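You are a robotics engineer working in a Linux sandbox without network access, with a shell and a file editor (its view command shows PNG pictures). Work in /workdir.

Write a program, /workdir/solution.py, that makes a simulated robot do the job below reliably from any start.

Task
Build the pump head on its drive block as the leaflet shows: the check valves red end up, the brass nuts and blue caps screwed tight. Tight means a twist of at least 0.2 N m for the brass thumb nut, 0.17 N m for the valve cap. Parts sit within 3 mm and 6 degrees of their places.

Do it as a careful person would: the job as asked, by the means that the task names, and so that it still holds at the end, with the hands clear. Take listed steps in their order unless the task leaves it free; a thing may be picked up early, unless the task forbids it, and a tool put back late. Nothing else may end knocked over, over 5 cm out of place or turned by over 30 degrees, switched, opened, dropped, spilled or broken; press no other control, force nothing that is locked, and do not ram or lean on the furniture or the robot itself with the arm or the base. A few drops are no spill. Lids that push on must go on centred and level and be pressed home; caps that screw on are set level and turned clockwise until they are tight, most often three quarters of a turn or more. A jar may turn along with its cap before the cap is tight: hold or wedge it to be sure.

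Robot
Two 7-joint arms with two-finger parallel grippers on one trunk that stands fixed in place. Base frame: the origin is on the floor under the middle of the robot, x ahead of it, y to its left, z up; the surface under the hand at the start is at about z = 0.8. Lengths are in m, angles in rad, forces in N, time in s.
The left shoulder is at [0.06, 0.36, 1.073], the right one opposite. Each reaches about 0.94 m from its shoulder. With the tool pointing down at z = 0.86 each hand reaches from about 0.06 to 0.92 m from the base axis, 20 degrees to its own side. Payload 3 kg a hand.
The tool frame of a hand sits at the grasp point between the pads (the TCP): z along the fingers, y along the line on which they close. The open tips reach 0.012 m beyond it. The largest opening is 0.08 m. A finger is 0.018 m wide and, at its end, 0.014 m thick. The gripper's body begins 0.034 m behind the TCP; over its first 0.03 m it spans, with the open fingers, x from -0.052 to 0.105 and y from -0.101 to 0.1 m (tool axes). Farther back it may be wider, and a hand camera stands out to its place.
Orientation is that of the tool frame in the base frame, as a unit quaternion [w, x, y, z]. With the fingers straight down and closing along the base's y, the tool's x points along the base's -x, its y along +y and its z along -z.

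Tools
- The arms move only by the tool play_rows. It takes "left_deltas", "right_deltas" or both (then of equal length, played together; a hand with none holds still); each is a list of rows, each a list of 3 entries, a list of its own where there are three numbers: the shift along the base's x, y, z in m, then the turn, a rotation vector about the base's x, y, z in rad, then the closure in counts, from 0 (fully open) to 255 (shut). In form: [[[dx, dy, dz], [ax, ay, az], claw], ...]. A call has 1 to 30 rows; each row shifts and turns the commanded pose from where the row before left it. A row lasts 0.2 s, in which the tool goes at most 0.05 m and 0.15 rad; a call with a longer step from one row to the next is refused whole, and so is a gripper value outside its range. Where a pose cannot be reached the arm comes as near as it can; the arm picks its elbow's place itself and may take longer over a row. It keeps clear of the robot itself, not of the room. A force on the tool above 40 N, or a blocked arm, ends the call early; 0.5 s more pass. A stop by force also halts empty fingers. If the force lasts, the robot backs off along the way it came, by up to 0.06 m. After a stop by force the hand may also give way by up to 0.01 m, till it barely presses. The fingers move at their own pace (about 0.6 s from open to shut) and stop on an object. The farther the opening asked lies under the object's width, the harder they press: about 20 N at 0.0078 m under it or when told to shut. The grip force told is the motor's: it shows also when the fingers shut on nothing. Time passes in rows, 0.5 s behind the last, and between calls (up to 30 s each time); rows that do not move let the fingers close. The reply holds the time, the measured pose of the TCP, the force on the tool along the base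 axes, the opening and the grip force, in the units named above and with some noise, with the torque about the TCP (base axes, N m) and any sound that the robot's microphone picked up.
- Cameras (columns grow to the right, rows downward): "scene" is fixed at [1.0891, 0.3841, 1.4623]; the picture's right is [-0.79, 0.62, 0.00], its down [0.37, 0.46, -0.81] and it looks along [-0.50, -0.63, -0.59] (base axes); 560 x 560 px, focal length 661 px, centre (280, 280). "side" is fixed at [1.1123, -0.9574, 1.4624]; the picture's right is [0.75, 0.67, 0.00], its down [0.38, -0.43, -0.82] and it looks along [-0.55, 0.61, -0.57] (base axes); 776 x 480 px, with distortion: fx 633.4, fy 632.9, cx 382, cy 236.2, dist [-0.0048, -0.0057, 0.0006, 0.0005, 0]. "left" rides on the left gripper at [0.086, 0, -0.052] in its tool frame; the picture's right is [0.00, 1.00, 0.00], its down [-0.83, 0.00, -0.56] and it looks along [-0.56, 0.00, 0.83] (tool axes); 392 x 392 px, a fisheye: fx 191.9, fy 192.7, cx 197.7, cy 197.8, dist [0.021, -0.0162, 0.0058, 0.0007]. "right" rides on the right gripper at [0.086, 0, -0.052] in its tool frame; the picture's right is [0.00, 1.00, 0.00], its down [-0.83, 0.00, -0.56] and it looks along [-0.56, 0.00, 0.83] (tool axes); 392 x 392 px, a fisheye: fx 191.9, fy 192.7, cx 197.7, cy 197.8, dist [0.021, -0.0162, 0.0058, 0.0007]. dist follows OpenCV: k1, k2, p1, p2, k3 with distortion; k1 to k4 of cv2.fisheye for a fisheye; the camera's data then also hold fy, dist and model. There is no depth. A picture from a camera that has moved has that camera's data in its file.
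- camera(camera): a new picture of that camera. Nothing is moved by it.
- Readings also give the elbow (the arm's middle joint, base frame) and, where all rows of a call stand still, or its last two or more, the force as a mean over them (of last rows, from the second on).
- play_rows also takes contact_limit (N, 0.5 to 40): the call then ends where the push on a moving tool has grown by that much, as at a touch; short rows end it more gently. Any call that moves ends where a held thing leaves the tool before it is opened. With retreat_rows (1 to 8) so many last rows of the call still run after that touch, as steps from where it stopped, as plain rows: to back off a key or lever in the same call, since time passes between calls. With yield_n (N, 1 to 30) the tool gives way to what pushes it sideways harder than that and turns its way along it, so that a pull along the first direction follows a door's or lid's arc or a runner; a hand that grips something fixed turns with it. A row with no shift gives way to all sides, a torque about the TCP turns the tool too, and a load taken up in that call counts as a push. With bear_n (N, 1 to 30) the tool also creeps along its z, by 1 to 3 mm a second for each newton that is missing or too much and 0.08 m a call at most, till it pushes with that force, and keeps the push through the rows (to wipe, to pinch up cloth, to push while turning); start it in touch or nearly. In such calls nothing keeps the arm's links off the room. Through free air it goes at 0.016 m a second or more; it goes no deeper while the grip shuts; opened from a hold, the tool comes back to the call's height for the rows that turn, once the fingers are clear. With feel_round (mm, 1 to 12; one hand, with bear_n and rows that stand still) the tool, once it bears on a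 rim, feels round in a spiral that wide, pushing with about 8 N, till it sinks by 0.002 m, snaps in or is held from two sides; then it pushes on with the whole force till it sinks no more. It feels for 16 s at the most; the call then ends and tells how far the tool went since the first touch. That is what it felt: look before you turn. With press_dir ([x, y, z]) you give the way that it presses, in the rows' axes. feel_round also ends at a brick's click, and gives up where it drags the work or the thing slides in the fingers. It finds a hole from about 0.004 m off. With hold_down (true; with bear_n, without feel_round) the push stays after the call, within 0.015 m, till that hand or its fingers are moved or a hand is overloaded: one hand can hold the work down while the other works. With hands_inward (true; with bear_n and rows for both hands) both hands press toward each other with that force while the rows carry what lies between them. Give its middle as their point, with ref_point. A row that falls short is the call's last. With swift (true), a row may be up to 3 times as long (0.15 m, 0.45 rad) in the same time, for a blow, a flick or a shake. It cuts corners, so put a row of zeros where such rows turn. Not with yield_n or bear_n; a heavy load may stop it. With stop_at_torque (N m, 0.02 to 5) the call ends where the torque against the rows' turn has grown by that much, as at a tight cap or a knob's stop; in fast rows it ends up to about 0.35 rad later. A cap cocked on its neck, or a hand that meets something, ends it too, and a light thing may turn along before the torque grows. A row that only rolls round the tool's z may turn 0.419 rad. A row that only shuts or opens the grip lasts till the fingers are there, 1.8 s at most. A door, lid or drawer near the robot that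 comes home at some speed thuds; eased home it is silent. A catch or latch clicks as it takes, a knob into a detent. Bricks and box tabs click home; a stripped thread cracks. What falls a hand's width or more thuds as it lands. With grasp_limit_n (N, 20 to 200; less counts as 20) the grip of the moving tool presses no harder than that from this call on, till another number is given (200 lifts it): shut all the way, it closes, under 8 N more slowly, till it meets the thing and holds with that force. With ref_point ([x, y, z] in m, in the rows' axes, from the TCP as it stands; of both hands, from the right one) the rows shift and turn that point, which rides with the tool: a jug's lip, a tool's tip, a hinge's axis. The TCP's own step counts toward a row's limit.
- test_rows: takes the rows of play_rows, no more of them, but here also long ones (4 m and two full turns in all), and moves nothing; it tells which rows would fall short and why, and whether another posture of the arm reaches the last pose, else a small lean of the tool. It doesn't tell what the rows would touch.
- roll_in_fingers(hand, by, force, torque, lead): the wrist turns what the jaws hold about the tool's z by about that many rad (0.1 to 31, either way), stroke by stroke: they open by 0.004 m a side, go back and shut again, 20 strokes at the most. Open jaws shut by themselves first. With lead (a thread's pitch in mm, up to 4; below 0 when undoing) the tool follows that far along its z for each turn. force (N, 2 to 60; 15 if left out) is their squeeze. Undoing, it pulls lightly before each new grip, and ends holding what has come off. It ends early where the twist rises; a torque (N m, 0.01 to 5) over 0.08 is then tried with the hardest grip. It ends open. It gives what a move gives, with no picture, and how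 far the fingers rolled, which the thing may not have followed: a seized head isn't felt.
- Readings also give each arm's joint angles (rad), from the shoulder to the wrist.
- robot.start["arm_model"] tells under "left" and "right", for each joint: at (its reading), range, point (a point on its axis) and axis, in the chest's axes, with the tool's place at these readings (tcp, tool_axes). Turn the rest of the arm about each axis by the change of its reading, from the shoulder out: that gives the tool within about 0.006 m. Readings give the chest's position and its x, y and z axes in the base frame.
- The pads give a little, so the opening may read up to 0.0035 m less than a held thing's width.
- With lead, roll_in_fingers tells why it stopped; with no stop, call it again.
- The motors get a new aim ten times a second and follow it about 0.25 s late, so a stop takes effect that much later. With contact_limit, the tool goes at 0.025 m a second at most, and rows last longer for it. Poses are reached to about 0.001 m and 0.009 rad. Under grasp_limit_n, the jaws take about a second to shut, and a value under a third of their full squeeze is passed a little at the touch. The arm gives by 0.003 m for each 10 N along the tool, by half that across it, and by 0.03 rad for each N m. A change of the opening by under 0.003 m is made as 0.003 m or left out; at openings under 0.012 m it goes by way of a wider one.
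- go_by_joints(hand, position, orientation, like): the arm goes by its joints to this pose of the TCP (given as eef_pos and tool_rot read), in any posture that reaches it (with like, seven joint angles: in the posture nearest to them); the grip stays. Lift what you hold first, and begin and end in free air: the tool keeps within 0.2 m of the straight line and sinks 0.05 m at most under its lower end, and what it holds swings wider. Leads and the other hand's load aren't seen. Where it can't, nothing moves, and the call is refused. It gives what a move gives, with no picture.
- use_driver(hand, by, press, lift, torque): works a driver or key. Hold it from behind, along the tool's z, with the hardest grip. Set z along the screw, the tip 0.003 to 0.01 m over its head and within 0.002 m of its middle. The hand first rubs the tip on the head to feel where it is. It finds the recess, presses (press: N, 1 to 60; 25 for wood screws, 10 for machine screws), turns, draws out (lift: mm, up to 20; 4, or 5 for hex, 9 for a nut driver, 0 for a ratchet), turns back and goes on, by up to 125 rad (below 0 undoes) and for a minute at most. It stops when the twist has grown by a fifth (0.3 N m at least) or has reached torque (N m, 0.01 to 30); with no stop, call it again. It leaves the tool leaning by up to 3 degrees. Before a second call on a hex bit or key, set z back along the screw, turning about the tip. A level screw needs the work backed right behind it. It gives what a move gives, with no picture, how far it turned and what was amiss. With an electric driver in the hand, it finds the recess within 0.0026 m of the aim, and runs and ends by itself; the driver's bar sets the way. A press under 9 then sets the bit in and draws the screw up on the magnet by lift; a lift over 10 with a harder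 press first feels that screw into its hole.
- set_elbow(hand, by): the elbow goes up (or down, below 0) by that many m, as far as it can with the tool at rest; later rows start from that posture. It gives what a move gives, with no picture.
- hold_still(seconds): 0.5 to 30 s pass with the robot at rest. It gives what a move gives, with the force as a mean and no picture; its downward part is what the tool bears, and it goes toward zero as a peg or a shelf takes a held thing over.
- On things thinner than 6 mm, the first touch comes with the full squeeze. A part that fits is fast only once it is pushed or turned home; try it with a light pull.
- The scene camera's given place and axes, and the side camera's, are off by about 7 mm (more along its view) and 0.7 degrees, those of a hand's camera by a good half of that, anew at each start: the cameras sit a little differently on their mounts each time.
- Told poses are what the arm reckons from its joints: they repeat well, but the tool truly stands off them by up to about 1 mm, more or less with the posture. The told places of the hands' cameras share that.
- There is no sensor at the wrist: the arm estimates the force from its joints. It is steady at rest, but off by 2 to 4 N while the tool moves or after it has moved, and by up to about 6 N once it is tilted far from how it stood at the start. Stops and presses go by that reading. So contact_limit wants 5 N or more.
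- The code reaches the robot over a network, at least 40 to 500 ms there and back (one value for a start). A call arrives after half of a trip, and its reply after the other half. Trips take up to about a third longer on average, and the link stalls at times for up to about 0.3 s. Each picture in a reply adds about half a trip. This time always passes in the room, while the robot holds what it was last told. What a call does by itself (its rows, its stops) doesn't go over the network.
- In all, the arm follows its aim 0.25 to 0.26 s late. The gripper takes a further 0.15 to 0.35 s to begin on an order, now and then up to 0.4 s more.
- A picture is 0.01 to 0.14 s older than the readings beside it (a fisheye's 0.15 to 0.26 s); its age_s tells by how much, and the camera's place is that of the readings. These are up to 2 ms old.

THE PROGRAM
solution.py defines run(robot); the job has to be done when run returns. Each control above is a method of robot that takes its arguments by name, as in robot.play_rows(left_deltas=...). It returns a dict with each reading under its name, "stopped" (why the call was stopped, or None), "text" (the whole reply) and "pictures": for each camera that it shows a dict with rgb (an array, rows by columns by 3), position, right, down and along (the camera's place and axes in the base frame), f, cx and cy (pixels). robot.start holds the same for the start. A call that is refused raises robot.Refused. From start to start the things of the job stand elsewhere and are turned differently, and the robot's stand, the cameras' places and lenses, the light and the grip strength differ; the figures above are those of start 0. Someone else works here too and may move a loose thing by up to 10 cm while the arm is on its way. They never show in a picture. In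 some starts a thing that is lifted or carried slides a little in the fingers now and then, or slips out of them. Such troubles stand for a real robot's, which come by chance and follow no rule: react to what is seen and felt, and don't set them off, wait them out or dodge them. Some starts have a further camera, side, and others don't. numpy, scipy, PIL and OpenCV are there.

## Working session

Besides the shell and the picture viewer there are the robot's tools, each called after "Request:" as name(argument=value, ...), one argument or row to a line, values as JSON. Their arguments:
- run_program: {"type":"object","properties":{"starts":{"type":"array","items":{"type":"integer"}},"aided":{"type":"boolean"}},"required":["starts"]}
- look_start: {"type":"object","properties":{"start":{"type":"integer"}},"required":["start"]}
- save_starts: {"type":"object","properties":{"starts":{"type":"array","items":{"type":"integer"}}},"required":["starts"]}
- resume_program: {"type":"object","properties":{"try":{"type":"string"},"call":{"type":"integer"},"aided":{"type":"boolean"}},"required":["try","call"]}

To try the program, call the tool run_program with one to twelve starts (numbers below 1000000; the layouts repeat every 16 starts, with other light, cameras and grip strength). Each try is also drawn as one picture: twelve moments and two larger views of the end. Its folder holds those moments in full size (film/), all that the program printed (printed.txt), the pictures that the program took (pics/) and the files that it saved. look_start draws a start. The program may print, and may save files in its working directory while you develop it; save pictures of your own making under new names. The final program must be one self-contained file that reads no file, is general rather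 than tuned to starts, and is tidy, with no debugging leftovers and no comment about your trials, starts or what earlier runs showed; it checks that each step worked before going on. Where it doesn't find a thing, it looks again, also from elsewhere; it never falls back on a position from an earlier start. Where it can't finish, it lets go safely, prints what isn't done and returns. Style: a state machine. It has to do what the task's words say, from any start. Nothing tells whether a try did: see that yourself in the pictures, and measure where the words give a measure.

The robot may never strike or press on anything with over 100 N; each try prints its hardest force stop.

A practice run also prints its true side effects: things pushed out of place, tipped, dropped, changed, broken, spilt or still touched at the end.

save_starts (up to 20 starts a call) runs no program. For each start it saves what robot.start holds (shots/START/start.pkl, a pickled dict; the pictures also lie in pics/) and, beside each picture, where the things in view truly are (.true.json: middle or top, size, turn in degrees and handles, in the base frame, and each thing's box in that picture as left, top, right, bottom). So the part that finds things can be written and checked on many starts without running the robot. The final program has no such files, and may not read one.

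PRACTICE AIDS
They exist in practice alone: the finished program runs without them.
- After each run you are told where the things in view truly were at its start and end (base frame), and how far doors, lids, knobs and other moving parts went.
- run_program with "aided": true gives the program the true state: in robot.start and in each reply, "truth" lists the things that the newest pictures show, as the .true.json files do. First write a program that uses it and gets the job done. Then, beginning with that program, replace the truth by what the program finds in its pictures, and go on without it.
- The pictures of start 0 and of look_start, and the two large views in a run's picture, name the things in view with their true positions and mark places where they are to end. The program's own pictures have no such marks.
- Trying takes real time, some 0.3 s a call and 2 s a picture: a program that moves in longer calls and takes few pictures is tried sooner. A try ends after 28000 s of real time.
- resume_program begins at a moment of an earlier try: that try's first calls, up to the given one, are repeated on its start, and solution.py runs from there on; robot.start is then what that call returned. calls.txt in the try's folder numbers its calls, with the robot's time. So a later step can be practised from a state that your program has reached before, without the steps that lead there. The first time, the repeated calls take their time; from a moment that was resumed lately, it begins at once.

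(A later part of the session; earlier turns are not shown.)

```bash
cd /workdir && ls runs | tail -15; cat dev/build.sh; cat dev/rec.py; cat dev/dropper.py; cat dev/ed.py
```

```text
027_start16
027_start20
027_start26
028_start32
028_start33
028_start35
028_start36
028_start37
028_start38
028_start40
028_start42
028_start43
028_start45
028_start46
028_start47
#!/bin/bash
# usage: build.sh [extra files...]  -> solution.py
cd /workdir; cat src/[0-9]*.py > dev/lib.py; cat dev/lib.py "$@" > solution.py; python3 -m py_compile solution.py


import pickle, traceback, time as _time
np.set_printoptions(precision=4, suppress=True, linewidth=160)
REC, CALLS, LOG = [], [], []
_look, _call = Arm.look, Arm.call
def _rec_call(self, control, **arguments):
    reply = _call(self, control, **arguments)
    CALLS.append(dict(side=self.side, control=control, args=arguments, aim=self.aim.copy(), pose=self.pose,
                      held=(self.held.shape.name, self.hold.copy()) if self.held else None,
                      reply={k: v for k, v in reply.items() if k not in ('pictures',)}, tag=getattr(Arm, 'tag', '')))
    if control == 'camera':
        picture = dict(reply["pictures"][self.side])
        picture['rgb'] = cv2.imencode('.png', np.ascontiguousarray(picture['rgb']), [cv2.IMWRITE_PNG_COMPRESSION, 1])[1]
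        REC.append(dict(side=self.side, picture=picture, tool=self.pose, opening=self.opening, tag=getattr(Arm, 'tag', ''),
                    truth=reply.get('truth'), mount=self.mount.error.copy(), time=self.readings['time_s'], call=len(CALLS),
                    held=(self.held.shape.name, self.hold.copy()) if self.held else None,
                    q=self.reading('joint angles'), elbow=self.reading('elbow')))
    return reply
def _rec_look(self, *a, **k):
    view = _look(self, *a, **k); view.index = len(REC) - 1
    return view
Arm.look, Arm.call = _rec_look, _rec_call
def save_rec():
    for i in range(0, len(REC), 80): pickle.dump(REC[i:i + 80], open(f'rec{i // 80}.pkl', 'wb'))
    pickle.dump((STOCKS, PLANS), open('moments.pkl', 'wb')); pickle.dump(CALLS, open('calls.pkl', 'wb')); open('log.txt', 'w').write('\n'.join(LOG) + '\n')

SHAPES = {'pump drive block': BLOCK, 'wash plate': PLATE, 'pump head': HEAD, 'piston': PISTON, 'piston seal': SEAL, 'check valve': VALVE,
          'link capillary': LINK, 'brass thumb nut': NUT, 'valve cap': CAP, 'leaflet': LEAFLET, 'piston holder': PISTON_HOLDER, 'check valve holder': VALVE_HOLDER}
def true_things(lists):
    out = {}
    for L in lists:
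        for t in L or []:
            if t['name'] in SHAPES:
                out[(t['name'], round(t['centre'][0], 2), round(t['centre'][1], 2))] = Thing(SHAPES[t['name']], upright(*t['centre'][:2], t['foot_top_z'][0], math.radians(t['yaw'])))
    return list(out.values())

def _truth_of(thing):
    T = [t for t in (CALLS[-1]['reply'].get('truth') or [] if CALLS else []) if SHAPES.get(t['name']) is thing.shape]
    if not T: return ''
    t = min(T, key=lambda t: norm(np.subtract(t['centre'], thing.middle)))
    return f"<true {((np.subtract(t['centre'], thing.middle)) * 1e3).round(1)} z{t['foot_top_z'][0]} yaw{t['yaw']:.0f} tilt{t['tilt']}>"
def _fmt(x):
    if isinstance(x, Thing): return f"{x.shape.name}@{x.pose[:3, 3]}/{math.degrees(yaw_of(x.pose)):.1f}"
    if isinstance(x, Shape): return x.name
    if isinstance(x, View): return f"#{x.index}"
    if isinstance(x, Find): return f"{x.merit:.2f}{x.thing.middle[:2].round(3)}"
    if isinstance(x, list): return '[' + ' '.join(map(_fmt, x[:6])) + ']'
    if isinstance(x, float): return f'{x:.4f}'
    return str(x)
JOB = [None]
def log(*a): LOG.append(f"{len(CALLS):4d} " + ' '.join(map(_fmt, a)))
def note(kind, *a):
    j = JOB[0]
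    if kind == 'error':
        if isinstance(a[0], TimeoutError): raise a[0]
        if not isinstance(a[0], (Trouble, j.robot.Refused)): print('BUG', traceback.format_exc()[-900:])
    elif kind == 'measure':
        thing, found, merit, views = a
        log('  measure', thing.shape, ((found.pose - thing.pose)[:3, 3] * 1e3).round(1), f'merit {merit:.2f}', views[-4:], _truth_of(found))
    elif kind == 'hold':
        kept, views = a
        log('  hold', ((kept.pose - j.arm.hold)[:3, 3] * 1e3).round(2), f'sup {support(kept, views):.2f}', f'w {j.arm.opening}', views, _truth_of(j.part))
    elif kind == 'slide':
        merit, slid, kept, views = a
        log('    slide', f'{merit:.2f}', ((slid.middle - kept.middle) * 1e3).round(1), np.degrees(turn_between(kept.pose, slid.pose)).round(1))
    elif kind in ('between', 'over'):
        log('  ' + kind, f'sup {support(a[0], [a[1]], j.scene.things):.2f}', a[1], _truth_of(a[0]))
    elif kind == 'calibrate':
        log('  calibrate', *a, [(m.error * 1e3).round(1) for m in {v.mount for v in a[2]}], _truth_of(a[1]))
    else: log('  ' + kind, *a, _truth_of(j.part) if j.part else '')
_print = print
def print(*a, **k): log('!!', *a); _print(len(CALLS), *a, **k)
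def _wrap(name):
    f = getattr(Job, name)
    def g(self):
        Arm.tag = name; JOB[0] = self
        extra = ''
        if name in ('approach', 'set_down') and self.grasp: extra = f"{self.grasp.arm.side} {self.grasp.stance.round(3)} spot {None if self.spot is None else (self.spot.pose[:3, 3].round(3), round(Thing(self.part.shape, self.spot.pose).tilt, 2), self.spot.stance.round(2))}"
        log(name.upper(), f"t{self.arms[0].readings['time_s']:.0f}", self.part or '', extra)
        return f(self)
    g.__name__ = name; setattr(Job, name, g)
for _n in STATES if 'STATES' in globals() else [n for n in 'survey calibrate sweep search examine plan approach pick set_down drag carry insert screw tighten let_go push_home inspect recover finish move_leaflet return_leaflet review stand_up'.split() if hasattr(Job, n)]: _wrap(_n)
STOCKS = []
_take = Scene.take_stock
def _rec_take(self, views, area):
    STOCKS.append(dict(call=len(CALLS), tag=Arm.tag, views=[v.index for v in views], area=area, astray=[s.name for s in self.astray],
                       things=[(t.shape.name, t.pose.copy(), t.fitted, t.held, t.doubtful) for t in self.things]))
    return _take(self, views, area)
Scene.take_stock = _rec_take
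PLANS = []
_plan = Job.plan
def plan(self):
    PLANS.append(dict(call=len(CALLS), steps=len(self.steps), fitting=self.fitting.shape.name, x=self.x, builder=self.builder.side, readings={k: v for k, v in self.arms[0].readings.items() if k not in ('pictures', 'truth')},
                      things=[(t.shape.name, t.pose.copy(), t.fitted, t.held, t.doubtful) for t in self.scene.things]))
    return _plan(self)
Job.plan = plan
_run = run
def run(robot):
    try:
        _run(robot)
    finally:
        save_rec()

# practice only: lets each kind of part fall once, and checks that it is found and stood up again
_rng = np.random.default_rng()
DROP = dict(done=False, t=0)
KINDS = globals().get('KINDS') or [PISTON, PISTON, PLATE, SEAL, HEAD, NUT, VALVE, CAP, LINK]
FULL = globals().get('FULL', False)
_init, _carry, _approach, _choose, _loose = Job.__init__, Job.carry, Job.approach, Job.choose, Job.loose_parts
def __init__(self, robot):
    _init(self, robot)
    if not FULL: self.steps = [(f, f.places[0]) for k in KINDS for f in FITTINGS if f.shape is k]
def _let_fall(self):
    arm, cloud = self.arm, self.scene.cloud()
    start, goal = arm.stance, self.scene.block.middle
    hard = not FULL and self.part.shape in (PLATE, HEAD, SEAL, NUT, CAP, LINK)
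    for k in range(200):
        t = _rng.uniform(0.0, 1.0 if FULL else 0.7)
        xy = start[:2] + t * (goal - start[:3])[:2]
        lean, roll = (_rng.uniform(0.7, 1.3), 0.0) if hard and k < 150 else (start[4], 0.0)
        if hard and self.part.shape in (PLATE, HEAD, LINK) and k < 150: lean, roll = 0.0, _rng.choice([-1, 1]) * _rng.uniform(0.7, 1.0)
        stance = stance_at((*xy, BENCH + _rng.uniform(0.09, 0.15) + 0.03 * FULL), start[3] + (_rng.uniform(-3, 3) if hard else 0), lean, roll)
        if arm.can_take(stance, cloud) and arm.try_travel(stance, cloud): break
    log('DROPPING', self.part, arm.stance)
    rows = lambda claw: {f"{arm.side}_deltas": [[[0, 0, 0], [0, 0, 0], claw]]}
    self.robot.play_rows(**rows(int(255 * (1 - min(0.08, arm.opening + 0.012) / 0.08))))
    self.robot.play_rows(**rows(255))
    DROP.update(done=True, t=self.arms[0].readings['time_s'], step=len(self.steps))
    arm.play([arm.stance])
def carry(self):
    if DROP.get('step') != len(self.steps):
        DROP.update(done=False, step=len(self.steps))
        if not FULL or _rng.uniform() < FULL: _let_fall(self)
    return _carry(self)
def _next(self, verdict):
    print('VERDICT', self.steps[0][0].shape.name, verdict, f"{self.arms[0].readings['time_s'] - DROP['t']:.0f}s", 'tries', self.tries, _truth_of(self.part) if self.part else '')
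    self.steps.pop(0); self.tries = 0; DROP.update(done=False)
    if self.part: self.part.skip = True
    self.part = None
    return self.choose
def approach(self):
    state = _approach(self)
    if not FULL and DROP['done'] and self.spot is None and state.__name__ == 'pick':
        return _next(self, 'ok')
    return state
def choose(self):
    if not FULL and self.steps and self.tries > 11 and not self.arm.held:
        for p in self.loose_parts(): p.skip = True
        return _next(self, 'FAILED')
    return _choose(self)
_pick = Job.pick
def pick(self):
    if not DROP['done']: DROP['rest'] = [p for p in self.scene.all_of(self.part.shape) if p is not self.part]
    return _pick(self)
def loose_parts(self):
    return [p for p in _loose(self) if not getattr(p, 'skip', False) and not (DROP['done'] and not FULL and p in DROP['rest'])]
Job.__init__, Job.carry, Job.approach, Job.choose, Job.loose_parts, Job.pick = __init__, carry, approach, choose, loose_parts, pick
def sub(path, old, new):
    s=open(path).read(); assert s.count(old)==1,(path,s.count(old),old[:60]); open(path,'w').write(s.replace(old,new))
def between(path, start, end, new):
    s=open(path).read(); a=s.index(start); b=s.index(end,a) if end else len(s); open(path,'w').write(s[:a]+new+s[b:])
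H,SH,VW,FI,SC,AR,PL,J=['/workdir/src/'+n+'.py' for n in '00_head 10_shapes 20_view 30_find 35_scene 40_arm 50_plan 60_job'.split()]
```

```bash
cd /workdir && for f in calls.py v1.py f4.py plans.py blind.py g1.py data.py; do echo "=== $f"; cat dev/$f; done; echo; cat dev/bench.py
```

```text
=== calls.py
import sys; sys.path.insert(0,'/workdir/dev')
from data import *
np.set_printoptions(precision=3,suppress=True,linewidth=200)
C=pickle.load(open(sys.argv[1]+'/calls.pkl','rb')); a,b=int(sys.argv[2]),int(sys.argv[3]) if len(sys.argv)>3 else None
for i,c in list(enumerate(C))[a:b]:
    r=c['reply']; s=c['side']
    if c['control']=='camera': print(i,'look',c['tag']); continue
    if s+'_force' not in r: print(i,c['control'],r['text'][:200]); continue
    rows=c['args'].get(s+'_deltas',[])
    print(i,c['control'][:4],s[0],len(rows),{k:v for k,v in c['args'].items() if 'deltas' not in k and k!='hand'} or '',f"t{r['time_s']:.0f}",stance_of(c['pose']),'miss',((c['pose'][:3,3]-c['aim'][:3,3])*1e3).round(1),'F',r[s+'_force'],'w',r[s+'_grip_width'],'q',np.round(r[s+'_joint angles'],2) if len(sys.argv)>4 else '',(r['stopped'] or '')[:90])
=== v1.py
import sys; sys.path.insert(0,'/workdir/dev')
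from data import *
ims=[]
for a in sys.argv[1:]:
    run,idx=a.split(':'); R=records('/workdir/runs/'+run)
    for i in map(int,idx.split(',')):
        im=cv2.resize(bgr(view_of(R[i])),None,fx=1.25,fy=1.25); cv2.putText(im,f'{run[4:]} {i}',(5,15),0,.5,(0,255,255),1); ims.append(im)
while len(ims)%3: ims.append(ims[0]*0)
cv2.imwrite('/workdir/v/a.png',np.vstack([np.hstack(ims[i:i+3]) for i in range(0,len(ims),3)]))
=== f4.py
import sys,time; sys.path.insert(0,'/workdir/dev')
from data import *
BY={s.name:s for s in SHAPES.values()}
C=pickle.load(open('/workdir/dev/falls.pkl','rb'))
sel=sys.argv[1:]
for l,r,th,s,T,c in C:
    if sel and not any(x in l or x in s for x in sel): continue
    shape=BY[s]; M={'left':None,'right':None}; V=[view_of(x) for x in r]
    sc=Scene(); sc.things=[Thing(BY[n],p) for n,p in th]
    if not sc.all_of(LEAFLET): sc.things.append(Thing(LEAFLET,upright(2,2,.8)))
    if not sc.all_of(BLOCK): sc.things.append(Thing(BLOCK,upright(2,3,.8)))
    sc.astray={shape}; sc.missing=lambda:[shape]; got=[]; lib.note=lambda k,sh,f: got.extend(f)
    t0=time.time(); sc.take_stock(V,around(np.array(c),.2))
    def d(t): return min((norm(np.subtract(x['centre'],t.middle)) for x in T),default=9)
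    good=[f for f in got if d(f.thing)<.006]; bad=[f for f in got if d(f.thing)>.02]
    fm=lambda f:f"{f.merit:.2f}/t{math.degrees(f.thing.tilt):.0f}/y{math.degrees(yaw_of(f.thing.pose)):.0f}/z{(f.thing.floor-.8)*1e3:.0f}/d{d(f.thing)*1e3:.0f}"
    print(l,s.split()[-1],[(x['tilt'],round(x['centre'][2]-.8,3)) for x in T],f'{time.time()-t0:.0f}s','good',*map(fm,good[:4]),'| bad',*map(fm,bad[:2]),flush=True)
=== plans.py
"""plans every part of a layout on its own, and the routes for it"""
import sys,os,time,importlib.util,numpy as np,math
sys.path.insert(0,'/workdir/dev'); from mock import Mock
spec=importlib.util.spec_from_file_location('sol',os.environ.get('SOL','/workdir/solution.py')); S=importlib.util.module_from_spec(spec); spec.loader.exec_module(S)
S.note=lambda *a:None
def setup(n):
    m=Mock(n%16); j=S.Job(m); j.scene.things=S.true_things([m.start['truth']]); j.arm=j.arms[0]
    if not j.scene.all_of(S.LEAFLET): j.scene.things.append(S.Thing(S.LEAFLET,S.upright(.974,.408,.8,-1.57)))
    j.builder=j.nearest_arm(j.scene.block.middle)
    return j
def plan_all(j,limit=99):
    out=[]
    while j.steps:
        j.part=None; j.choose(); t=time.time(); st=j.plan(); t=time.time()-t; g=j.grasp; p=j.part
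        r=min(S.norm((p.middle-a.shoulder)[:2]) for a in j.arms); name=f"{p.shape.name.split()[-1]}({p.middle[0]:.2f},{p.middle[1]:.2f},r{r:.2f})"+(f' {t:.0f}s' if t>2 else '')
        if st.__name__=='move_leaflet':
            L=j.scene.leaflet; j.leaflet_home=L.pose; arm=j.nearest_arm(L.middle)
            try: w=S.leaflet_way(arm,L,L.pose,S.ASIDE,j.scene.cloud(L)); out.append(f"LEAFLET for {name} {w[0].round(2)}")
            except S.Trouble as e: out.append(f'**{e}')
            L.pose=S.leaflet_track(L.pose,S.ASIDE); continue
        if st.__name__!='approach': out.append(f"**{name} {st.__name__}"+('(nospot)' if g else ''))
        elif j.spot is not None: out.append(f"{name} {g.arm.side[0]} l{g.stance[4]:.2f}"+(f" ROLL{g.stance[5]:.2f}" if g.stance[5] else '')+f"->({j.spot.pose[0,3]:.2f},{j.spot.pose[1,3]:.2f})")
        elif g.stance[4]: out.append(f"{name} direct l{g.stance[4]:.2f}")
        p.pose=j.place_at(j.fitting.seat); p.fitted=True; j.steps.pop(0)
    if j.leaflet_home is not None:
        L=j.scene.leaflet
        try: w=S.leaflet_way(j.nearest_arm(L.middle),L,j.leaflet_home,0,j.scene.cloud(L)); out.append(f"BACK {w[0].round(2)}")
        except S.Trouble as e: out.append(f'**back {e}')
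    return out
if __name__=='__main__':
  for n in map(int,sys.argv[1:]):
    j=setup(n); t0=time.time(); out=plan_all(j)
    print(n,f'{time.time()-t0:.0f}s','; '.join(out),flush=True)
=== blind.py
"""mock run of the motion logic: vision always agrees"""
import sys,os,time,io,contextlib,importlib.util,numpy as np
sys.path.insert(0,'/workdir/dev'); from mock import Mock
os.makedirs('/tmp/mock',exist_ok=True); os.chdir('/tmp/mock')
spec=importlib.util.spec_from_file_location('sol','/workdir/solution.py'); S=importlib.util.module_from_spec(spec); spec.loader.exec_module(S)
S.fit=lambda *a,**k:None; S.support=S.rating=lambda *a,**k:1.0; S.Job.check_hold=lambda s,v:s.arm.hold; S.save_rec=lambda:None
S.Scene.measure=lambda *a,**k:True; S.Scene.calibrate=lambda *a,**k:True; S.Scene.take_stock=S.Scene.check_stock=lambda *a,**k:None
S.find_leaflet=lambda v,a:S.JOB[0].scene.leaflet
S.note=lambda k,*a: S.log('  ',k,*a) if k=='sector' else None
for n in map(int,sys.argv[1:]):
    m=Mock(n); m.job=lambda:S.JOB[0]; t=time.time(); out=io.StringIO()
    def landmarks(s,views):
        s.things=S.true_things([m.start['truth']])
        if not s.all_of(S.LEAFLET): s.things.append(S.Thing(S.LEAFLET,S.upright(.974,.408,.8,-1.57)))
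    S.Scene.find_landmarks=landmarks
    with contextlib.redirect_stdout(out):
        try: S.run(m)
        except TimeoutError: print('TIMEOUT')
    L=out.getvalue().splitlines()
    print(n,'calls',m.calls,'sim',round(m.r['time_s']),'cpu',round(time.time()-t,1),'pics',len(S.REC),'setdowns',sum('SET_DOWN' in l for l in S.LOG),'sectors',[round(float(l.split()[3])-float(l.split()[2]),1) for l in S.LOG if 'sector' in l])
    for l in L[:7]: print('    ',l[:170],flush=True)
    open(f'/tmp/mock/log{n}.txt','w').write('\n'.join(S.LOG))
    S.REC.clear(); S.CALLS.clear(); S.LOG.clear()
=== g1.py
"""initial stock on the recorded survey/calibrate/sweep views"""
import sys,time; sys.path.insert(0,'/workdir/dev')
from data import *
for run in sys.argv[1:]:
    R=pickle.load(open(f'/workdir/runs/{run}/rec0.pkl','rb'))
    n=next(i for i,r in enumerate(R) if r['tag'] not in('survey','calibrate','sweep'))
    R=R[:n]; T=true_things([r['truth'] for r in R]); M={'left':Mount(),'right':Mount()}
    V=[view_of(r,M[r['side']]) for r in R]
    sc=Scene(); got={}; lib.note=lambda k,*a: got.setdefault(a[0],a[1]) if k=='stock' else None
    t0=time.time(); sc.find_landmarks([v for v in V if v.tag=='survey'])
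    for s in ('right','left'): sc.calibrate(sc.block,[v for v in V if v.tag=='calibrate' and v.side==s])
    W=[v for v in V if v.tag!='survey']; t1=time.time(); sc.check_stock(W,WORK_AREA); sc.take_stock(W,WORK_AREA)
    out=[]; worst=1; false=0
    for t in sc.things:
        d=min((norm(o.middle-t.middle) for o in T if o.shape is t.shape),default=9)
        if d>.0025 and t.shape is not LEAFLET: out.append(f'{t.shape.name} off {d*1e3:.0f}')
    for sh,F in got.items():
        good={}; 
        for f in F:
            o=min((o for o in T if o.shape is sh),key=lambda o:norm(o.middle-f.thing.middle),default=None)
            if o and norm(o.middle-f.thing.middle)<.005: good[o]=max(good.get(o,0),f.merit)
            elif f.merit>.4: out.append(f'(false {sh.name.split()[-1]} {f.merit:.2f})')
        if good and min(good.values())<.56: out.append(f'weak {sh.name} {min(good.values()):.2f}')
    print(run,f'{t1-t0:.0f}+{time.time()-t1:.0f}s','missing',[s.name for s in sc.missing()],out,flush=True)
=== data.py
import sys,pickle,glob,json,cv2,numpy as np,math
sys.path.insert(0,'/workdir/dev')
from lib import *
from show import grid
import lib; lib.note=lambda *a: None
np.set_printoptions(precision=4,suppress=True,linewidth=170)
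SHAPES = {'pump drive block': BLOCK, 'wash plate': PLATE, 'pump head': HEAD, 'piston': PISTON, 'piston seal': SEAL, 'check valve': VALVE,
          'link capillary': LINK, 'brass thumb nut': NUT, 'valve cap': CAP, 'leaflet': LEAFLET, 'piston holder': PISTON_HOLDER, 'check valve holder': VALVE_HOLDER}
def true_things(lists):
    out = {}
    for L in lists:
        for t in L or []:
            if t['name'] in SHAPES:
                out[(t['name'], round(t['centre'][0], 2), round(t['centre'][1], 2))] = Thing(SHAPES[t['name']], upright(*t['centre'][:2], t['foot_top_z'][0], math.radians(t['yaw'])))
    return list(out.values())
def records(folder):
    R=[r for f in sorted(glob.glob(folder+'/rec*.pkl')) for r in pickle.load(open(f,'rb'))]
    return R
def view_of(r,mount=None):
    p=dict(r['picture'])
    if p['rgb'].ndim<3: p['rgb']=cv2.imdecode(p['rgb'],cv2.IMREAD_COLOR)
    if mount is None: mount=Mount(); mount.correct(r['mount'])
    v=View(p,mount,r['tool'],r['opening']); v.tag=r['tag']; v.side=r['side']; v.rec=r; return v
def load(folder):
    R=records(folder); M={'left':Mount(),'right':Mount()}
    V=[]
    for i,r in enumerate(R):
        v=view_of(r,M[r['side']]); v.index=i; V.append(v)
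    return V,true_things([r['truth'] for r in R]),M
def bgr(v): return np.clip((v.picture.pixels*v.picture.gains)[...,::-1],0,255).astype(np.uint8).copy()
def draw(v,things,k=1,col=(0,0,255),im=None):
    if im is None: im=cv2.resize(bgr(v),None,fx=k,fy=k,interpolation=cv2.INTER_CUBIC)
    for t in things:
        P=apply(t.pose,t.shape.outline(apply(inverse(t.pose),v.eye))[0]); P=P[v.shows(P)]
        for u in (v.project(P)+.5)*k-.5: cv2.circle(im,(int(round(u[0]*4)),int(round(u[1]*4))),2,col,-1,shift=2)
    return im
def crop(v,things,centre,half=50,k=4,**kw):
    u=v.project(centre); x,y=[int(np.clip(c-half,0,392-2*half)) for c in u]
    return draw(v,things,k,**kw)[y*k:(y+2*half)*k,x*k:(x+2*half)*k]
def calibrated(folder):
    V,T,M=load(folder); B=[t for t in T if t.shape is BLOCK][0]
    for side in M:
        b=Thing(BLOCK,B.pose.copy()); vs=[v for v in V if v.side==side and v.tag=='cal']; others=[t for t in T if t is not B]
        fit([b],vs,reach=9,blockers=others,calibrate=True); fit([b],vs,reach=3,blockers=others,calibrate=True)
    return V,T,M
FOLDERS=[f[:-8] for f in sorted(glob.glob('/workdir/runs/00[789]_start*/rec.pkl'))]

"""random falls, planned offline:  bench.py seed count [shape filter]"""
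import sys,pickle,collections,warnings; sys.path.insert(0,'/workdir/dev')
from plans import *
from scipy.spatial import KDTree
np.set_printoptions(precision=3,suppress=True,linewidth=200)
TILTS={'piston':[1.57]*5+[0],'wash plate':[0,0,1.57],'piston seal':[0,0,1.57],'pump head':[0,0,1.57],'brass thumb nut':[0,0,3.14,1.57,.8],'check valve':[1.57]*5+[0,3.14],'valve cap':[0,1.57,1.57,3.14],'link capillary':[1.57]}
def dense(t):
    return t.cloud()
def case(seed,only=None):
    rng=np.random.default_rng(seed); n=seed%16; j=setup(n); j.arm=j.builder
    ks=[k for k,(f,x) in enumerate(j.steps) if not only or any(o in f.shape.name for o in only)]; k=rng.choice(ks)
    for _ in range(k):
        j.part=None; j.choose(); p=j.loose_parts()[0]; p.pose=j.place_at(j.fitting.seat); p.fitted=True; j.steps.pop(0)
    j.part=None; j.choose(); p=j.part=j.loose_parts()[0]; a=p.middle; b=j.place_at(0)[:3,3]
    others=j.scene.others(p); cloud=j.scene.cloud(p); tree=KDTree(cloud)
    tops=[(t,s) for t in others if t.shape is not S.LEAFLET for s in t.shape.solids if isinstance(s,S.Box)]
    def free(t): return tree.query(t.cloud()[t.cloud()[:,2]>t.floor+.0045])[0].min(initial=1)>.0035 and not any(o.contains(t.cloud()+.001*S.UP).any() for o in others if S.norm(o.middle-t.middle)<o.shape.radius+t.shape.radius)
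    for _ in range(2000):
        xy=(a+rng.uniform(0,1.1)*(b-a))[:2]+rng.normal(0,.035,2); tilt=rng.choice(TILTS[p.shape.name]); tilt={1.57:S.LYING,3.14:S.OVERTURNED}.get(tilt,tilt); yaw=rng.uniform(-3.14,3.14); floor=S.BENCH
        for t,s in tops:
            q=S.apply(S.inverse(t.pose),[*xy,0])
            if (abs(q[:2])<s.high[:2]-.003).all(): floor=max(floor,t.pose[2,3]+s.high[2]+s.crown)
        if floor>S.BENCH+.03 and (rng.uniform()<.8 or p.shape in (S.PLATE,S.HEAD)): continue
        mk=lambda xy:S.Thing(p.shape,S.upright(*xy,floor,yaw)@p.shape.laid(tilt))
        if not free(mk(xy)): continue
        if floor==S.BENCH and p.shape.is_round and tilt==S.LYING and rng.uniform()<.6:
            way=S.heading(yaw)[:2]*rng.choice([-1,1])*.002
            for _ in range(int(rng.uniform(0,75))):
                if not free(mk(xy+way)): break
                xy=xy+way
        if xy[0]>.36: break
    p.pose=mk(xy).pose; j.loose_parts=lambda:[p]
    return j,p,f"{seed} L{n} {p.shape.name.split()[-1]} t{tilt:.1f} z{(floor-.8)*1e3:.0f} at{xy.round(3)} blk{S.apply(S.inverse(j.scene.block.pose),p.middle)[:2].round(3)} gap{tree.query(p.cloud()[p.cloud()[:,2]>floor+.0045])[0].min(initial=1)*1e3:.0f}"
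def solve(j,p):
    out=[]; t0=time.time()
    for _ in range(7):
        st=j.plan().__name__
        if st=='move_leaflet':
            L=j.scene.leaflet; j.leaflet_home=L.pose; L.pose=S.leaflet_track(L.pose,S.ASIDE); out.append('LEAFLET'); continue
        if st in('drag','nudge'):
            try:
                if st=='drag':
                    if p.shape not in (S.PLATE,S.HEAD) and p.tilt<1: raise S.Trouble()
                    w=S.drag_way(j.nearest_arm(p.middle),p,j.scene.cloud(p)); p.pose=S.nudged(p.pose,(w[-1]-w[0])[:3]); out.append('drag'); continue
                else: p.pose=j.spot.pose; out.append('nudge'); continue
            except S.Trouble: return False,out+['STUCK'],time.time()-t0
        if j.spot is None: return True,out,time.time()-t0
        g=j.grasp; q=j.part; q.pose=j.spot.pose; out.append(f"{'' if q is p else q.shape.name}{g.arm.side[0]}:w{g.width*1e3:.0f},l{g.stance[4]:.2f}>{j.spot.stance[4]:.2f},r{j.spot.stance[5]:.1f},t{q.tilt:.1f}")
    return False,out+['LOOP'],time.time()-t0
if __name__=='__main__':
    a,n=int(sys.argv[1]),int(sys.argv[2]); tally=collections.Counter()
    for seed in range(a,a+n):
        j,p,name=case(seed,sys.argv[3:]); ok,out,t=solve(j,p); tally[p.shape.name.split()[-1],ok]+=1
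        print('OK ' if ok else 'BAD',name,f'{t:.0f}s',*out,flush=True)
    print(sorted(tally.items()))
```

```bash
cd /workdir && for s in 42 47; do echo "=== $s"; grep -v '^ *[0-9]* *\(hold\|slide\|between\)' runs/028_start$s/log.txt | cut -c1-230 | sed -n 1,75p; done
```

```text
=== 42
   0 SURVEY t0  
  21   calibrate 0.6420 drive block@[ 0.6882 -0.2035  0.8   ]/176.0 [#0 #1 #2 #3 #4 #5] [[ 2.4  0.3 -2.5  2.1  4.3 -6.8] [ 1.   1.2  0.1 -7.1 -3.1 -4. ]] <true [-0.2  0.5 -0.5] z0.8 yaw176 tilt0>
  21   leaflet [0.75[ 0.382 -0.423] 0.51[1.139 0.582] 0.15[ 0.442 -0.482] 0.13[1.045 0.571] 0.09[0.945 0.601]] 
  21 CALIBRATE t37  
  34   calibrate 0.6522 drive block@[ 0.6883 -0.2034  0.8   ]/176.1 [#8 #9 #10 #11 #12 #13] [[ 1.1 -0.7 -2.3  2.9  6.9 -6.5]] <true [-0.3  0.4 -0.5] z0.8 yaw176 tilt0>
  47   calibrate 0.6381 drive block@[ 0.6881 -0.2034  0.8   ]/176.2 [#14 #15 #16 #17 #18 #19] [[ 1.6  1.   1.9 -4.7 -3.5 -6.3]] <true [-0.1  0.4 -0.5] z0.8 yaw176 tilt0>
  47 SWEEP t93  
  80   measure drive block [0.1 0.  0.2] merit 0.66 [#32 #33 #34 #35] <true [-0.1  0.4 -0.7] z0.8 yaw176 tilt0>
  80   stock piston holder [0.79[0.564 0.002] 0.46[ 0.789 -0.458] 0.35[0.257 0.7  ]] 
  80   stock valve holder [0.84[ 0.65  -0.041] 0.48[ 0.823 -0.515] 0.42[ 0.772 -0.44 ]] 
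  80   stock wash plate [0.76[ 0.795 -0.473] 0.23[ 0.668 -0.473] 0.20[ 0.364 -0.225]] 
  80   stock pump head [0.65[ 0.667 -0.465] 0.38[ 0.651 -0.512] 0.35[ 0.684 -0.417]] 
  80   stock valve cap [0.74[ 0.716 -0.326] 0.70[ 0.866 -0.252] 0.00[ 0.741 -0.085] 0.00[ 0.574 -0.476]] 
  80   stock brass thumb nut [0.80[ 0.744 -0.083] 0.76[ 0.574 -0.476] 0.08[0.259 0.391] 0.00[ 0.527 -0.165]] 
  80   stock link capillary [0.69[ 0.507 -0.171] 0.32[ 0.547 -0.185] 0.31[ 0.525 -0.142]] 
  80   stock piston seal [0.73[ 0.529 -0.124] 0.67[ 0.731 -0.008] 0.11[ 0.472 -0.088] 0.00[1.054 0.298]] 
  80   stock check valve [0.67[ 0.474 -0.091] 0.60[0.49  0.028] 0.01[ 0.65  -0.063] 0.00[ 0.65  -0.026] 0.00[1.039 0.3  ] 0.00[1.039 0.304]] 
  80   stock piston [0.65[ 0.574 -0.072] 0.59[ 0.568 -0.027] 0.16[ 0.346 -0.02 ] 0.11[1.044 0.408] 0.10[1.042 0.394] 0.07[0.561 0.031]] 
  80 PLAN t143 piston@[ 0.5679 -0.0272  0.806 ]/97.9 
  80 APPROACH t143 piston@[ 0.5736 -0.0722  0.806 ]/98.0 right [ 0.574 -0.072  0.843  4.328  0.     0.   ] spot None
  86   measure piston [ 0.5  0.6 -0.3] merit 0.67 [#36 #37 #38] <true [-0.1  0.6  0.3] z0.806 yaw98 tilt0>
  86 PICK t169 piston@[ 0.5741 -0.0716  0.806 ]/98.0 
  97 DROPPING piston@[ 0.5861 -0.0854  0.8551]/97.8 [ 0.5861 -0.0855  0.8919 -1.9552 -0.     -0.    ]
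  97 !! carry: the piston has left the fingers
  97 RECOVER t186 piston@[ 0.5861 -0.0854  0.8551]/97.8 
  98 SEARCH t188 piston@[ 0.5861 -0.0854  0.8551]/97.8 
 109   measure drive block [ 0.9 -0.8 -0.2] merit 0.65 [#42 #43 #44 #45] <true [-0.9  0.8 -0.3] z0.8 yaw176 tilt0>
 109   measure piston holder [ 0.  -0.4  1. ] merit 0.84 [#42 #43 #44 #45] <true [-0.7  1.  -1. ] z0.8 yaw98 tilt0>
 109   measure valve holder [0.4 0.3 0.7] merit 0.85 [#42 #43 #44 #45] <true [-0.3  0.6 -1.2] z0.8 yaw90 tilt0>
 109   measure link capillary [0.5 0.2 0.1] merit 0.72 [#42 #43 #44 #45] <true [-0.2  0.6 -0.5] z0.8 yaw11 tilt0>
 109   measure piston seal [ 0.4 -0.2  0. ] merit 0.77 [#42 #43 #44 #45] <true [-0.4  0.4 -0.4] z0.8 yaw-25 tilt0>
 109   measure check valve [-0.1  0.1 -0.2] merit 0.68 [#42 #43 #44 #45] <true [-0.5  0.9  0.2] z0.8 yaw159 tilt0>
 109   measure check valve [-0.1  0.1 -0.2] merit 0.70 [#42 #43 #44 #45] <true [-0.7  0.8  0.2] z0.8 yaw10 tilt0>
 109   measure piston [0.  0.2 0.1] merit 0.58 [#42 #43 #44 #45] <true [ 0.1  0.  -0.1] z0.806 yaw98 tilt0>
 109   stock piston [0.42[ 0.6   -0.171] 0.40[ 0.433 -0.216] 0.38[ 0.788 -0.23 ] 0.37[ 0.43  -0.213] 0.35[ 0.424 -0.213] 0.35[ 0.418 -0.216]] <true [-18.1  58.4 -49.1] z0.806 yaw98 tilt0>
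 109 EXAMINE t199 piston@[ 0.5985 -0.2037  0.8218]/178.1 
 118   stock piston [0.47[ 0.599 -0.137] 0.42[ 0.598 -0.17 ] 0.35[ 0.599 -0.136] 0.27[ 0.722 -0.163] 0.27[ 0.688 -0.161] 0.27[ 0.598 -0.166]] <true [-0.6 33.7 -5.8] z0.797 yaw29 tilt73>
 118 !! the piston is not where it was
 118 SEARCH t234 piston@[ 0.5985 -0.2037  0.8218]/178.1 
 129   measure drive block [-0.4  0.4  0.3] merit 0.68 [#51 #52 #53 #54] <true [-0.3  0.6 -0.8] z0.8 yaw176 tilt0>
 129   measure link capillary [-0.5  0.1 -0. ] merit 0.70 [#51 #52 #53 #54] <true [ 0.2  0.5 -0.3] z0.8 yaw11 tilt0>
 129   measure piston seal [-0.4  0.3  0.1] merit 0.76 [#51 #52 #53 #54] <true [-0.   0.  -0.5] z0.8 yaw-25 tilt0>
 129   measure piston [-1.6 -0.1 -0.3] merit 0.53 [#51 #52 #53 #54] <true [ 1.   0.1 -0.7] z0.797 yaw29 tilt73>
 129 EXAMINE t251 piston@[ 0.5928 -0.1062  0.8064]/9.6 
 139   stock piston [0.60[ 0.568 -0.028] 0.29[0.543 0.047] 0.29[ 0.72  -0.162] 0.28[ 0.743 -0.164] 0.27[ 0.579 -0.011] 0.26[ 0.71  -0.165]] <true [ 1.   0.1 -1. ] z0.797 yaw29 tilt73>
 139 !! the piston is not where it was
 139 SEARCH t281 piston@[ 0.5928 -0.1062  0.8064]/9.6 
 149   measure drive block [ 0.5 -0.1 -0.1] merit 0.68 [#60 #61 #62 #63] <true [-0.6  0.4 -0.4] z0.8 yaw176 tilt0>
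 149   measure valve holder [ 0.  -0.   0.8] merit 0.87 [#60 #61 #62 #63] <true [-0.3  0.7 -1.3] z0.8 yaw90 tilt0>
 149   measure link capillary [0.4 0.  0.1] merit 0.74 [#60 #61 #62 #63] <true [-0.1  0.4 -0.4] z0.8 yaw11 tilt0>
 149   measure piston seal [ 0.5 -0.2  0. ] merit 0.75 [#60 #61 #62 #63] <true [-0.6  0.2 -0.4] z0.8 yaw-25 tilt0>
 149   measure piston [-0.2 -0.  -0.1] merit 0.66 [#60 #61 #62 #63] <true [0.3 0.1 0.1] z0.806 yaw98 tilt0>
 149   stock piston [0.42[ 0.419 -0.218] 0.34[ 0.664 -0.158] 0.33[ 0.687 -0.165] 0.33[ 0.468 -0.231] 0.33[ 0.637 -0.045] 0.33[ 0.717 -0.162]] <true [ 1.   0.1 -1. ] z0.797 yaw29 tilt73>
 149 EXAMINE t299 piston@[ 0.386  -0.2187  0.8108]/91.9 
 159   stock piston [0.62[ 0.566 -0.028] 0.33[ 0.431 -0.215] 0.29[ 0.431 -0.216] 0.29[ 0.354 -0.215] 0.23[ 0.347 -0.213] 0.20[ 0.378 -0.206]] <true [180.2  80.6   8.9] z0.797 yaw29 tilt73>
 159 !! the piston is not where it was
 159 SEARCH t337 piston@[ 0.386  -0.2187  0.8108]/91.9 
 167   measure link capillary [ 0.2  0.3 -0.2] merit 0.76 [#68 #69 #70 #71] <true [-0.3  0.1 -0.2] z0.8 yaw11 tilt0>
 167   measure piston seal [-0.   0.2  0.1] merit 0.72 [#68 #69 #70 #71] <true [-0.5  0.  -0.5] z0.8 yaw-25 tilt0>
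 167   stock piston [0.44[ 0.71  -0.418] 0.40[ 0.7   -0.161] 0.40[ 0.663 -0.159] 0.39[ 0.704 -0.161] 0.39[ 0.66  -0.159] 0.37[ 0.673 -0.16 ]] <true [180.2  80.6   8.9] z0.797 yaw29 tilt73>
 167 EXAMINE t358 piston@[ 0.6884 -0.4426  0.8348]/138.4 
 177   stock piston [0.62[ 0.567 -0.029] 0.51[0.56  0.022] 0.41[ 0.576 -0.09 ] 0.29[ 0.69  -0.436] 0.28[ 0.666 -0.502] 0.27[ 0.801 -0.504]] <true [-111.3  281.   -18.8] z0.797 yaw29 tilt73>
 177 !! the piston is not where it was
 177 SEARCH t387 piston@[ 0.6884 -0.4426  0.8348]/138.4 
 187   measure wash plate [-0.1 -0.4  0.9] merit 0.83 [#77 #78 #79 #80] <true [-0.3 -0.3 -0.9] z0.8 yaw-56 tilt0>
 187   measure pump head [-0.  -0.4  0.4] merit 0.71 [#77 #78 #79 #80] <true [-0.3  0.3 -0.4] z0.8 yaw71 tilt0>
 187   measure valve cap [-0.3  0.7 -0.2] merit 0.75 [#77 #78 #79 #80] <true [-0.2  0.2  0.2] z0.8 yaw-119 tilt0>
 187 EXAMINE t400 piston@[0.5601 0.022  0.806 ]/97.9 
 197   stock piston [0.28[ 0.591 -0.106] 0.26[ 0.635 -0.034] 0.24[ 0.584 -0.106] 0.23[ 0.633 -0.035] 0.22[ 0.629 -0.073] 0.22[0.569 0.065]] <true [  7.9 -49.   -0. ] z0.806 yaw98 tilt0>
 197 !! the piston is not where it was
 197 SEARCH t426 piston@[0.5601 0.022  0.806 ]/97.9 
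 207   measure piston holder [-0.4  0.7  1.5] merit 0.85 [#86 #87 #88 #89] <true [-0.3  0.3 -1.5] z0.8 yaw98 tilt0>
 207   measure valve holder [-0.4  1.   1.2] merit 0.84 [#86 #87 #88 #89] <true [ 0.1 -0.3 -1.7] z0.8 yaw90 tilt0>
 207   measure check valve [0.4 0.2 0.2] merit 0.68 [#86 #87 #88 #89] <true [-0.9  0.6 -0.2] z0.8 yaw159 tilt0>
 207   measure check valve [-0.1  0.2 -0.2] merit 0.68 [#86 #87 #88 #89] <true [-0.6  0.6  0.2] z0.8 yaw10 tilt0>
=== 47
   0 SURVEY t0  
  21   calibrate 0.6036 drive block@[ 0.7921 -0.3744  0.8   ]/153.8 [#0 #1 #2 #3 #4 #5] [[ 1.3 -1.3  2.4  2.8  8.7 -6. ] [  7.5  -0.9 -11.   -5.9   6.9   2.4]] <true [-1.1 -0.6 -0.5] z0.8 yaw-26 tilt0>
  21   leaflet [0.74[ 0.426 -0.479] 0.44[ 0.428 -0.546] 0.35[ 0.326 -0.615] 0.25[ 0.33 -0.54] 0.20[ 0.373 -0.414]] 
  21 CALIBRATE t40  
  34   calibrate 0.6271 drive block@[ 0.7915 -0.375   0.8   ]/153.6 [#8 #9 #10 #11 #12 #13] [[ 1.  -1.   2.9  4.7  5.2 -2.9]] <true [-0.5  0.  -0.5] z0.8 yaw-26 tilt0>
  51   calibrate 0.6788 drive block@[ 0.7911 -0.3769  0.8   ]/153.1 [#14 #15 #16 #17 #18 #19] [[ 4.9 -0.9 -8.  -7.   0.4 12.7]] <true [-0.1  1.9 -0.5] z0.8 yaw-26 tilt0>
  51 SWEEP t112  
  85   measure drive block [ 0.4  1.8 -0. ] merit 0.66 [#32 #33 #34 #35] <true [-0.7  0.  -0.5] z0.8 yaw-26 tilt0>
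  85   stock piston holder [0.80[0.579 0.017] 0.49[ 0.426 -0.279] 0.45[ 0.61  -0.599]] 
  85   stock valve holder [0.69[ 0.744 -0.101] 0.50[ 0.597 -0.553] 0.43[ 0.624 -0.64 ]] 
  85   stock wash plate [0.71[ 0.611 -0.592] 0.22[ 0.412 -0.276] 0.20[ 0.613 -0.286]] 
  85   stock pump head [0.67[ 0.617 -0.284] 0.38[ 0.62  -0.234] 0.36[ 0.613 -0.334]] 
  85   stock valve cap [0.65[ 0.881 -0.179] 0.64[ 0.918 -0.064] 0.00[ 0.895 -0.518] 0.00[ 0.79 -0.23]] 
  85   stock brass thumb nut [0.77[ 0.791 -0.226] 0.70[ 0.9   -0.525] 0.16[ 0.523 -0.097] 0.00[0.372 0.6  ]] 
  85   stock link capillary [0.69[ 0.546 -0.109] 0.29[ 0.516 -0.075] 0.29[ 0.507 -0.08 ]] 
  85   stock piston seal [0.70[ 0.488 -0.22 ] 0.69[0.798 0.08 ] 0.06[0.747 0.101] 0.00[0.392 0.6  ]] 
  85   stock check valve [0.64[ 0.738 -0.12 ] 0.59[0.736 0.102] 0.03[0.237 0.413] 0.02[ 0.757 -0.083] 0.00[0.398 0.596] 0.00[0.38  0.388]] 
  85   stock piston [0.51[ 0.543 -0.048] 0.51[ 0.564 -0.009] 0.20[1.057 0.725] 0.15[ 0.664 -0.636] 0.14[0.243 0.426] 0.09[0.617 0.086]] 
  85 PLAN t172 piston@[ 0.5644 -0.0093  0.806 ]/61.0 
  85 APPROACH t172 piston@[ 0.5426 -0.0483  0.806 ]/61.0 right [ 0.543 -0.048  0.843  4.467  0.     0.   ] spot None
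  92   measure piston [ 0.7 -0.1 -0.4] merit 0.62 [#36 #37 #38] <true [-0.4 -0.6  0.4] z0.806 yaw61 tilt0>
  92 PICK t201 piston@[ 0.5434 -0.0484  0.806 ]/61.0 
 102 DROPPING piston@[ 0.6989 -0.254   0.8764]/61.0 [ 0.6993 -0.2536  0.9136 -1.8152 -0.      0.    ]
 102 !! carry: the piston has left the fingers
 102 RECOVER t220 piston@[ 0.6989 -0.254   0.8765]/61.0 
 103 SEARCH t221 piston@[ 0.6989 -0.254   0.8765]/61.0 
 114   measure pump head [-0.7  0.5  0.7] merit 0.71 [#42 #43 #44 #45] <true [-0.2 -0.2 -0.7] z0.8 yaw-93 tilt0>
 114   measure brass thumb nut [-0.3  0.2 -0.4] merit 0.81 [#42 #43 #44 #45] <true [-0.4  0.2 -0.1] z0.8 yaw-12 tilt0>
 114   stock piston [0.46[ 0.582 -0.025] 0.38[ 0.754 -0.112] 0.37[ 0.73  -0.101] 0.36[ 0.823 -0.436] 0.35[0.58 0.03] 0.34[ 0.788 -0.42 ]] <true [-55.9  16.9 -85.5] z0.798 yaw73 tilt54>
 114 EXAMINE t233 piston@[ 0.5819 -0.0245  0.82  ]/-0.0 
 123   stock piston [0.26[0.56 0.02] 0.25[0.556 0.013] 0.25[0.562 0.019] 0.24[0.594 0.074] 0.24[0.591 0.074] 0.24[0.576 0.045]] <true [-16.9  15.5 -14. ] z0.806 yaw61 tilt0>
 123 !! the piston is not where it was
 123 SEARCH t263 piston@[ 0.5819 -0.0245  0.82  ]/-0.0 
 133   measure piston holder [0.4 0.3 1.1] merit 0.86 [#51 #52 #53 #54] <true [-0.5 -0.1 -1.1] z0.8 yaw61 tilt0>
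 133   measure link capillary [ 0.3 -0.2  0.5] merit 0.73 [#51 #52 #53 #54] <true [-0.  -0.4 -0.8] z0.8 yaw156 tilt0>
 133   measure piston [0.5 0.7 0.2] merit 0.61 [#51 #52 #53 #54] <true [ 0.  -0.4 -0.2] z0.806 yaw61 tilt0>
 133   stock piston [0.55[ 0.565 -0.009] 0.44[ 0.634 -0.237] 0.40[ 0.604 -0.226] 0.39[ 0.604 -0.243] 0.37[ 0.605 -0.233] 0.36[ 0.722 -0.099]] <true [-16.9  15.5 -14. ] z0.806 yaw61 tilt0>
 133 EXAMINE t276 piston@[ 0.6667 -0.2327  0.8348]/-82.5 
 143   stock piston [0.60[ 0.566 -0.01 ] 0.39[ 0.808 -0.431] 0.37[ 0.809 -0.425] 0.36[ 0.785 -0.414] 0.36[ 0.776 -0.41 ] 0.31[ 0.777 -0.409]] <true [  9.    0.  -10.8] z0.798 yaw73 tilt54>
 143 !! the piston is not where it was
 143 SEARCH t305 piston@[ 0.6667 -0.2327  0.8348]/-82.5 
 153   measure pump head [-0.1 -0.2  0.6] merit 0.70 [#60 #61 #62 #63] <true [-0.1 -0.  -0.6] z0.8 yaw-93 tilt0>
 153   measure check valve [-0.9  0.  -0.1] merit 0.77 [#60 #61 #62 #63] <true [-1.2  0.   0.1] z0.806 yaw70 tilt0>
 153   stock piston [0.52[0.564 0.023] 0.43[ 0.566 -0.025] 0.42[0.565 0.036] 0.38[ 0.729 -0.101] 0.38[ 0.471 -0.27 ] 0.37[ 0.461 -0.275]] <true [  9.    0.  -10.8] z0.798 yaw73 tilt54>
 153 EXAMINE t321 piston@[ 0.5654 -0.0099  0.8268]/-177.2 
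 164   stock piston [0.59[ 0.564 -0.01 ] 0.24[ 0.536 -0.027] 0.24[ 0.568 -0.037] 0.22[ 0.538 -0.027] 0.22[0.556 0.008] 0.22[0.556 0.01 ]] <true [  1.1 -32.   12.2] z0.806 yaw61 tilt0>
 164 !! the piston is not where it was
 164 SEARCH t358 piston@[ 0.5654 -0.0099  0.8268]/-177.2 
 174   measure piston holder [0.2 0.5 1.7] merit 0.83 [#69 #70 #71 #72] <true [-0.7 -0.6 -1.7] z0.8 yaw61 tilt0>
 174   measure piston [0.9 0.4 0.2] merit 0.49 [#69 #70 #71 #72] <true [-0.8 -0.7 -0.2] z0.806 yaw61 tilt0>
 174   stock piston [0.40[ 0.566 -0.009] 0.27[ 0.539 -0.127] 0.26[ 0.752 -0.1  ] 0.25[ 0.538 -0.028] 0.25[ 0.538 -0.027] 0.25[ 0.564 -0.042]] <true [  1.1 -32.   12.2] z0.806 yaw61 tilt0>
 174 !! no piston is known
 174 SWEEP t370 piston@[ 0.5654 -0.0099  0.8268]/-177.2 
 208   measure drive block [-0.4 -0.5 -0.4] merit 0.65 [#85 #86 #87 #88] <true [-0.3  0.5 -0.1] z0.8 yaw-26 tilt0>
 208   measure piston holder [ 0.  -0.7  1.3] merit 0.81 [#85 #86 #87 #88] 
 208   measure valve holder [-1.7 -0.2  0.3] merit 0.82 [#85 #86 #87 #88] 
 208   measure wash plate [ 0.2 -0.   0. ] merit 0.76 [#85 #86 #87 #88] <true [ 0.1 -0.1 -0. ] z0.8 yaw107 tilt0>
 208   measure pump head [-0.1 -0.3  0.2] merit 0.68 [#85 #86 #87 #88] <true [-0.1  0.2 -0.2] z0.8 yaw-93 tilt0>
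 208   measure valve cap [-1.3  0.   0.8] merit 0.69 [#85 #86 #87 #88] <true [ 0.8 -0.1 -0.8] z0.8 yaw2 tilt0>
 208   measure valve cap [ 0.4 -0.6  1. ] merit 0.69 [#85 #86 #87 #88] <true [-0.1  1.  -1. ] z0.8 yaw-107 tilt0>
 208   measure brass thumb nut [-0.3  0.1  0.1] merit 0.78 [#85 #86 #87 #88] <true [-0.1  0.  -0.6] z0.8 yaw-12 tilt0>
 208   measure brass thumb nut [-0.1  0.2 -0.3] merit 0.74 [#85 #86 #87 #88] <true [-0.2 -0.2 -0.2] z0.8 yaw27 tilt0>
 208   measure link capillary [-0.6 -0.7  0.7] merit 0.66 [#85 #86 #87 #88] <true [ 0.5  0.3 -1.1] z0.8 yaw156 tilt0>
 208   measure piston seal [-0.2 -0.6  0.3] merit 0.74 [#85 #86 #87 #88] <true [-0.2 -0.3 -0.7] z0.8 yaw-126 tilt0>
 208   measure piston seal [ 0.5 -0.2  0.8] merit 0.67 [#85 #86 #87 #88] <true [-0.5  1.2 -1.2] z0.8 yaw-70 tilt0>
 208   measure check valve [-1.3 -0.4  0. ] merit 0.68 [#85 #86 #87 #88] <true [ 0.1  0.4 -0. ] z0.806 yaw70 tilt0>
 208   measure check valve [0.7 0.5 0.5] merit 0.53 [#85 #86 #87 #88] <true [-0.3  0.1 -0.5] z0.8 yaw117 tilt0>
 208   measure piston [-0.6 -1.1  0.1] merit 0.58 [#85 #86 #87 #88] <true [-0.2  0.3 -0.1] z0.806 yaw61 tilt0>
 208   stock piston [0.39[ 0.339 -0.34 ] 0.37[ 0.333 -0.35 ] 0.34[ 0.35  -0.272] 0.32[ 0.563 -0.044] 0.32[ 0.645 -0.628] 0.31[ 0.606 -0.238]] <true [  1.1 -32.   12.2] z0.806 yaw61 tilt0>
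 208 !! no piston is known
 208 SWEEP t426 piston@[ 0.5654 -0.0099  0.8268]/-177.2 
 242   measure drive block [ 0.3  0.3 -0.3] merit 0.65 [#101 #102 #103 #104] <true [-0.6  0.3 -0.2] z0.8 yaw-26 tilt0>
 242   measure piston holder [-1.   0.8  1.2] merit 0.80 [#101 #102 #103 #104] 
 242   measure valve holder [-0.5  0.3  0.5] merit 0.80 [#101 #102 #103 #104] 
 242   measure wash plate [-0.   0.4  0.3] merit 0.78 [#101 #102 #103 #104] <true [ 0.1 -0.4 -0.3] z0.8 yaw107 tilt0>
```

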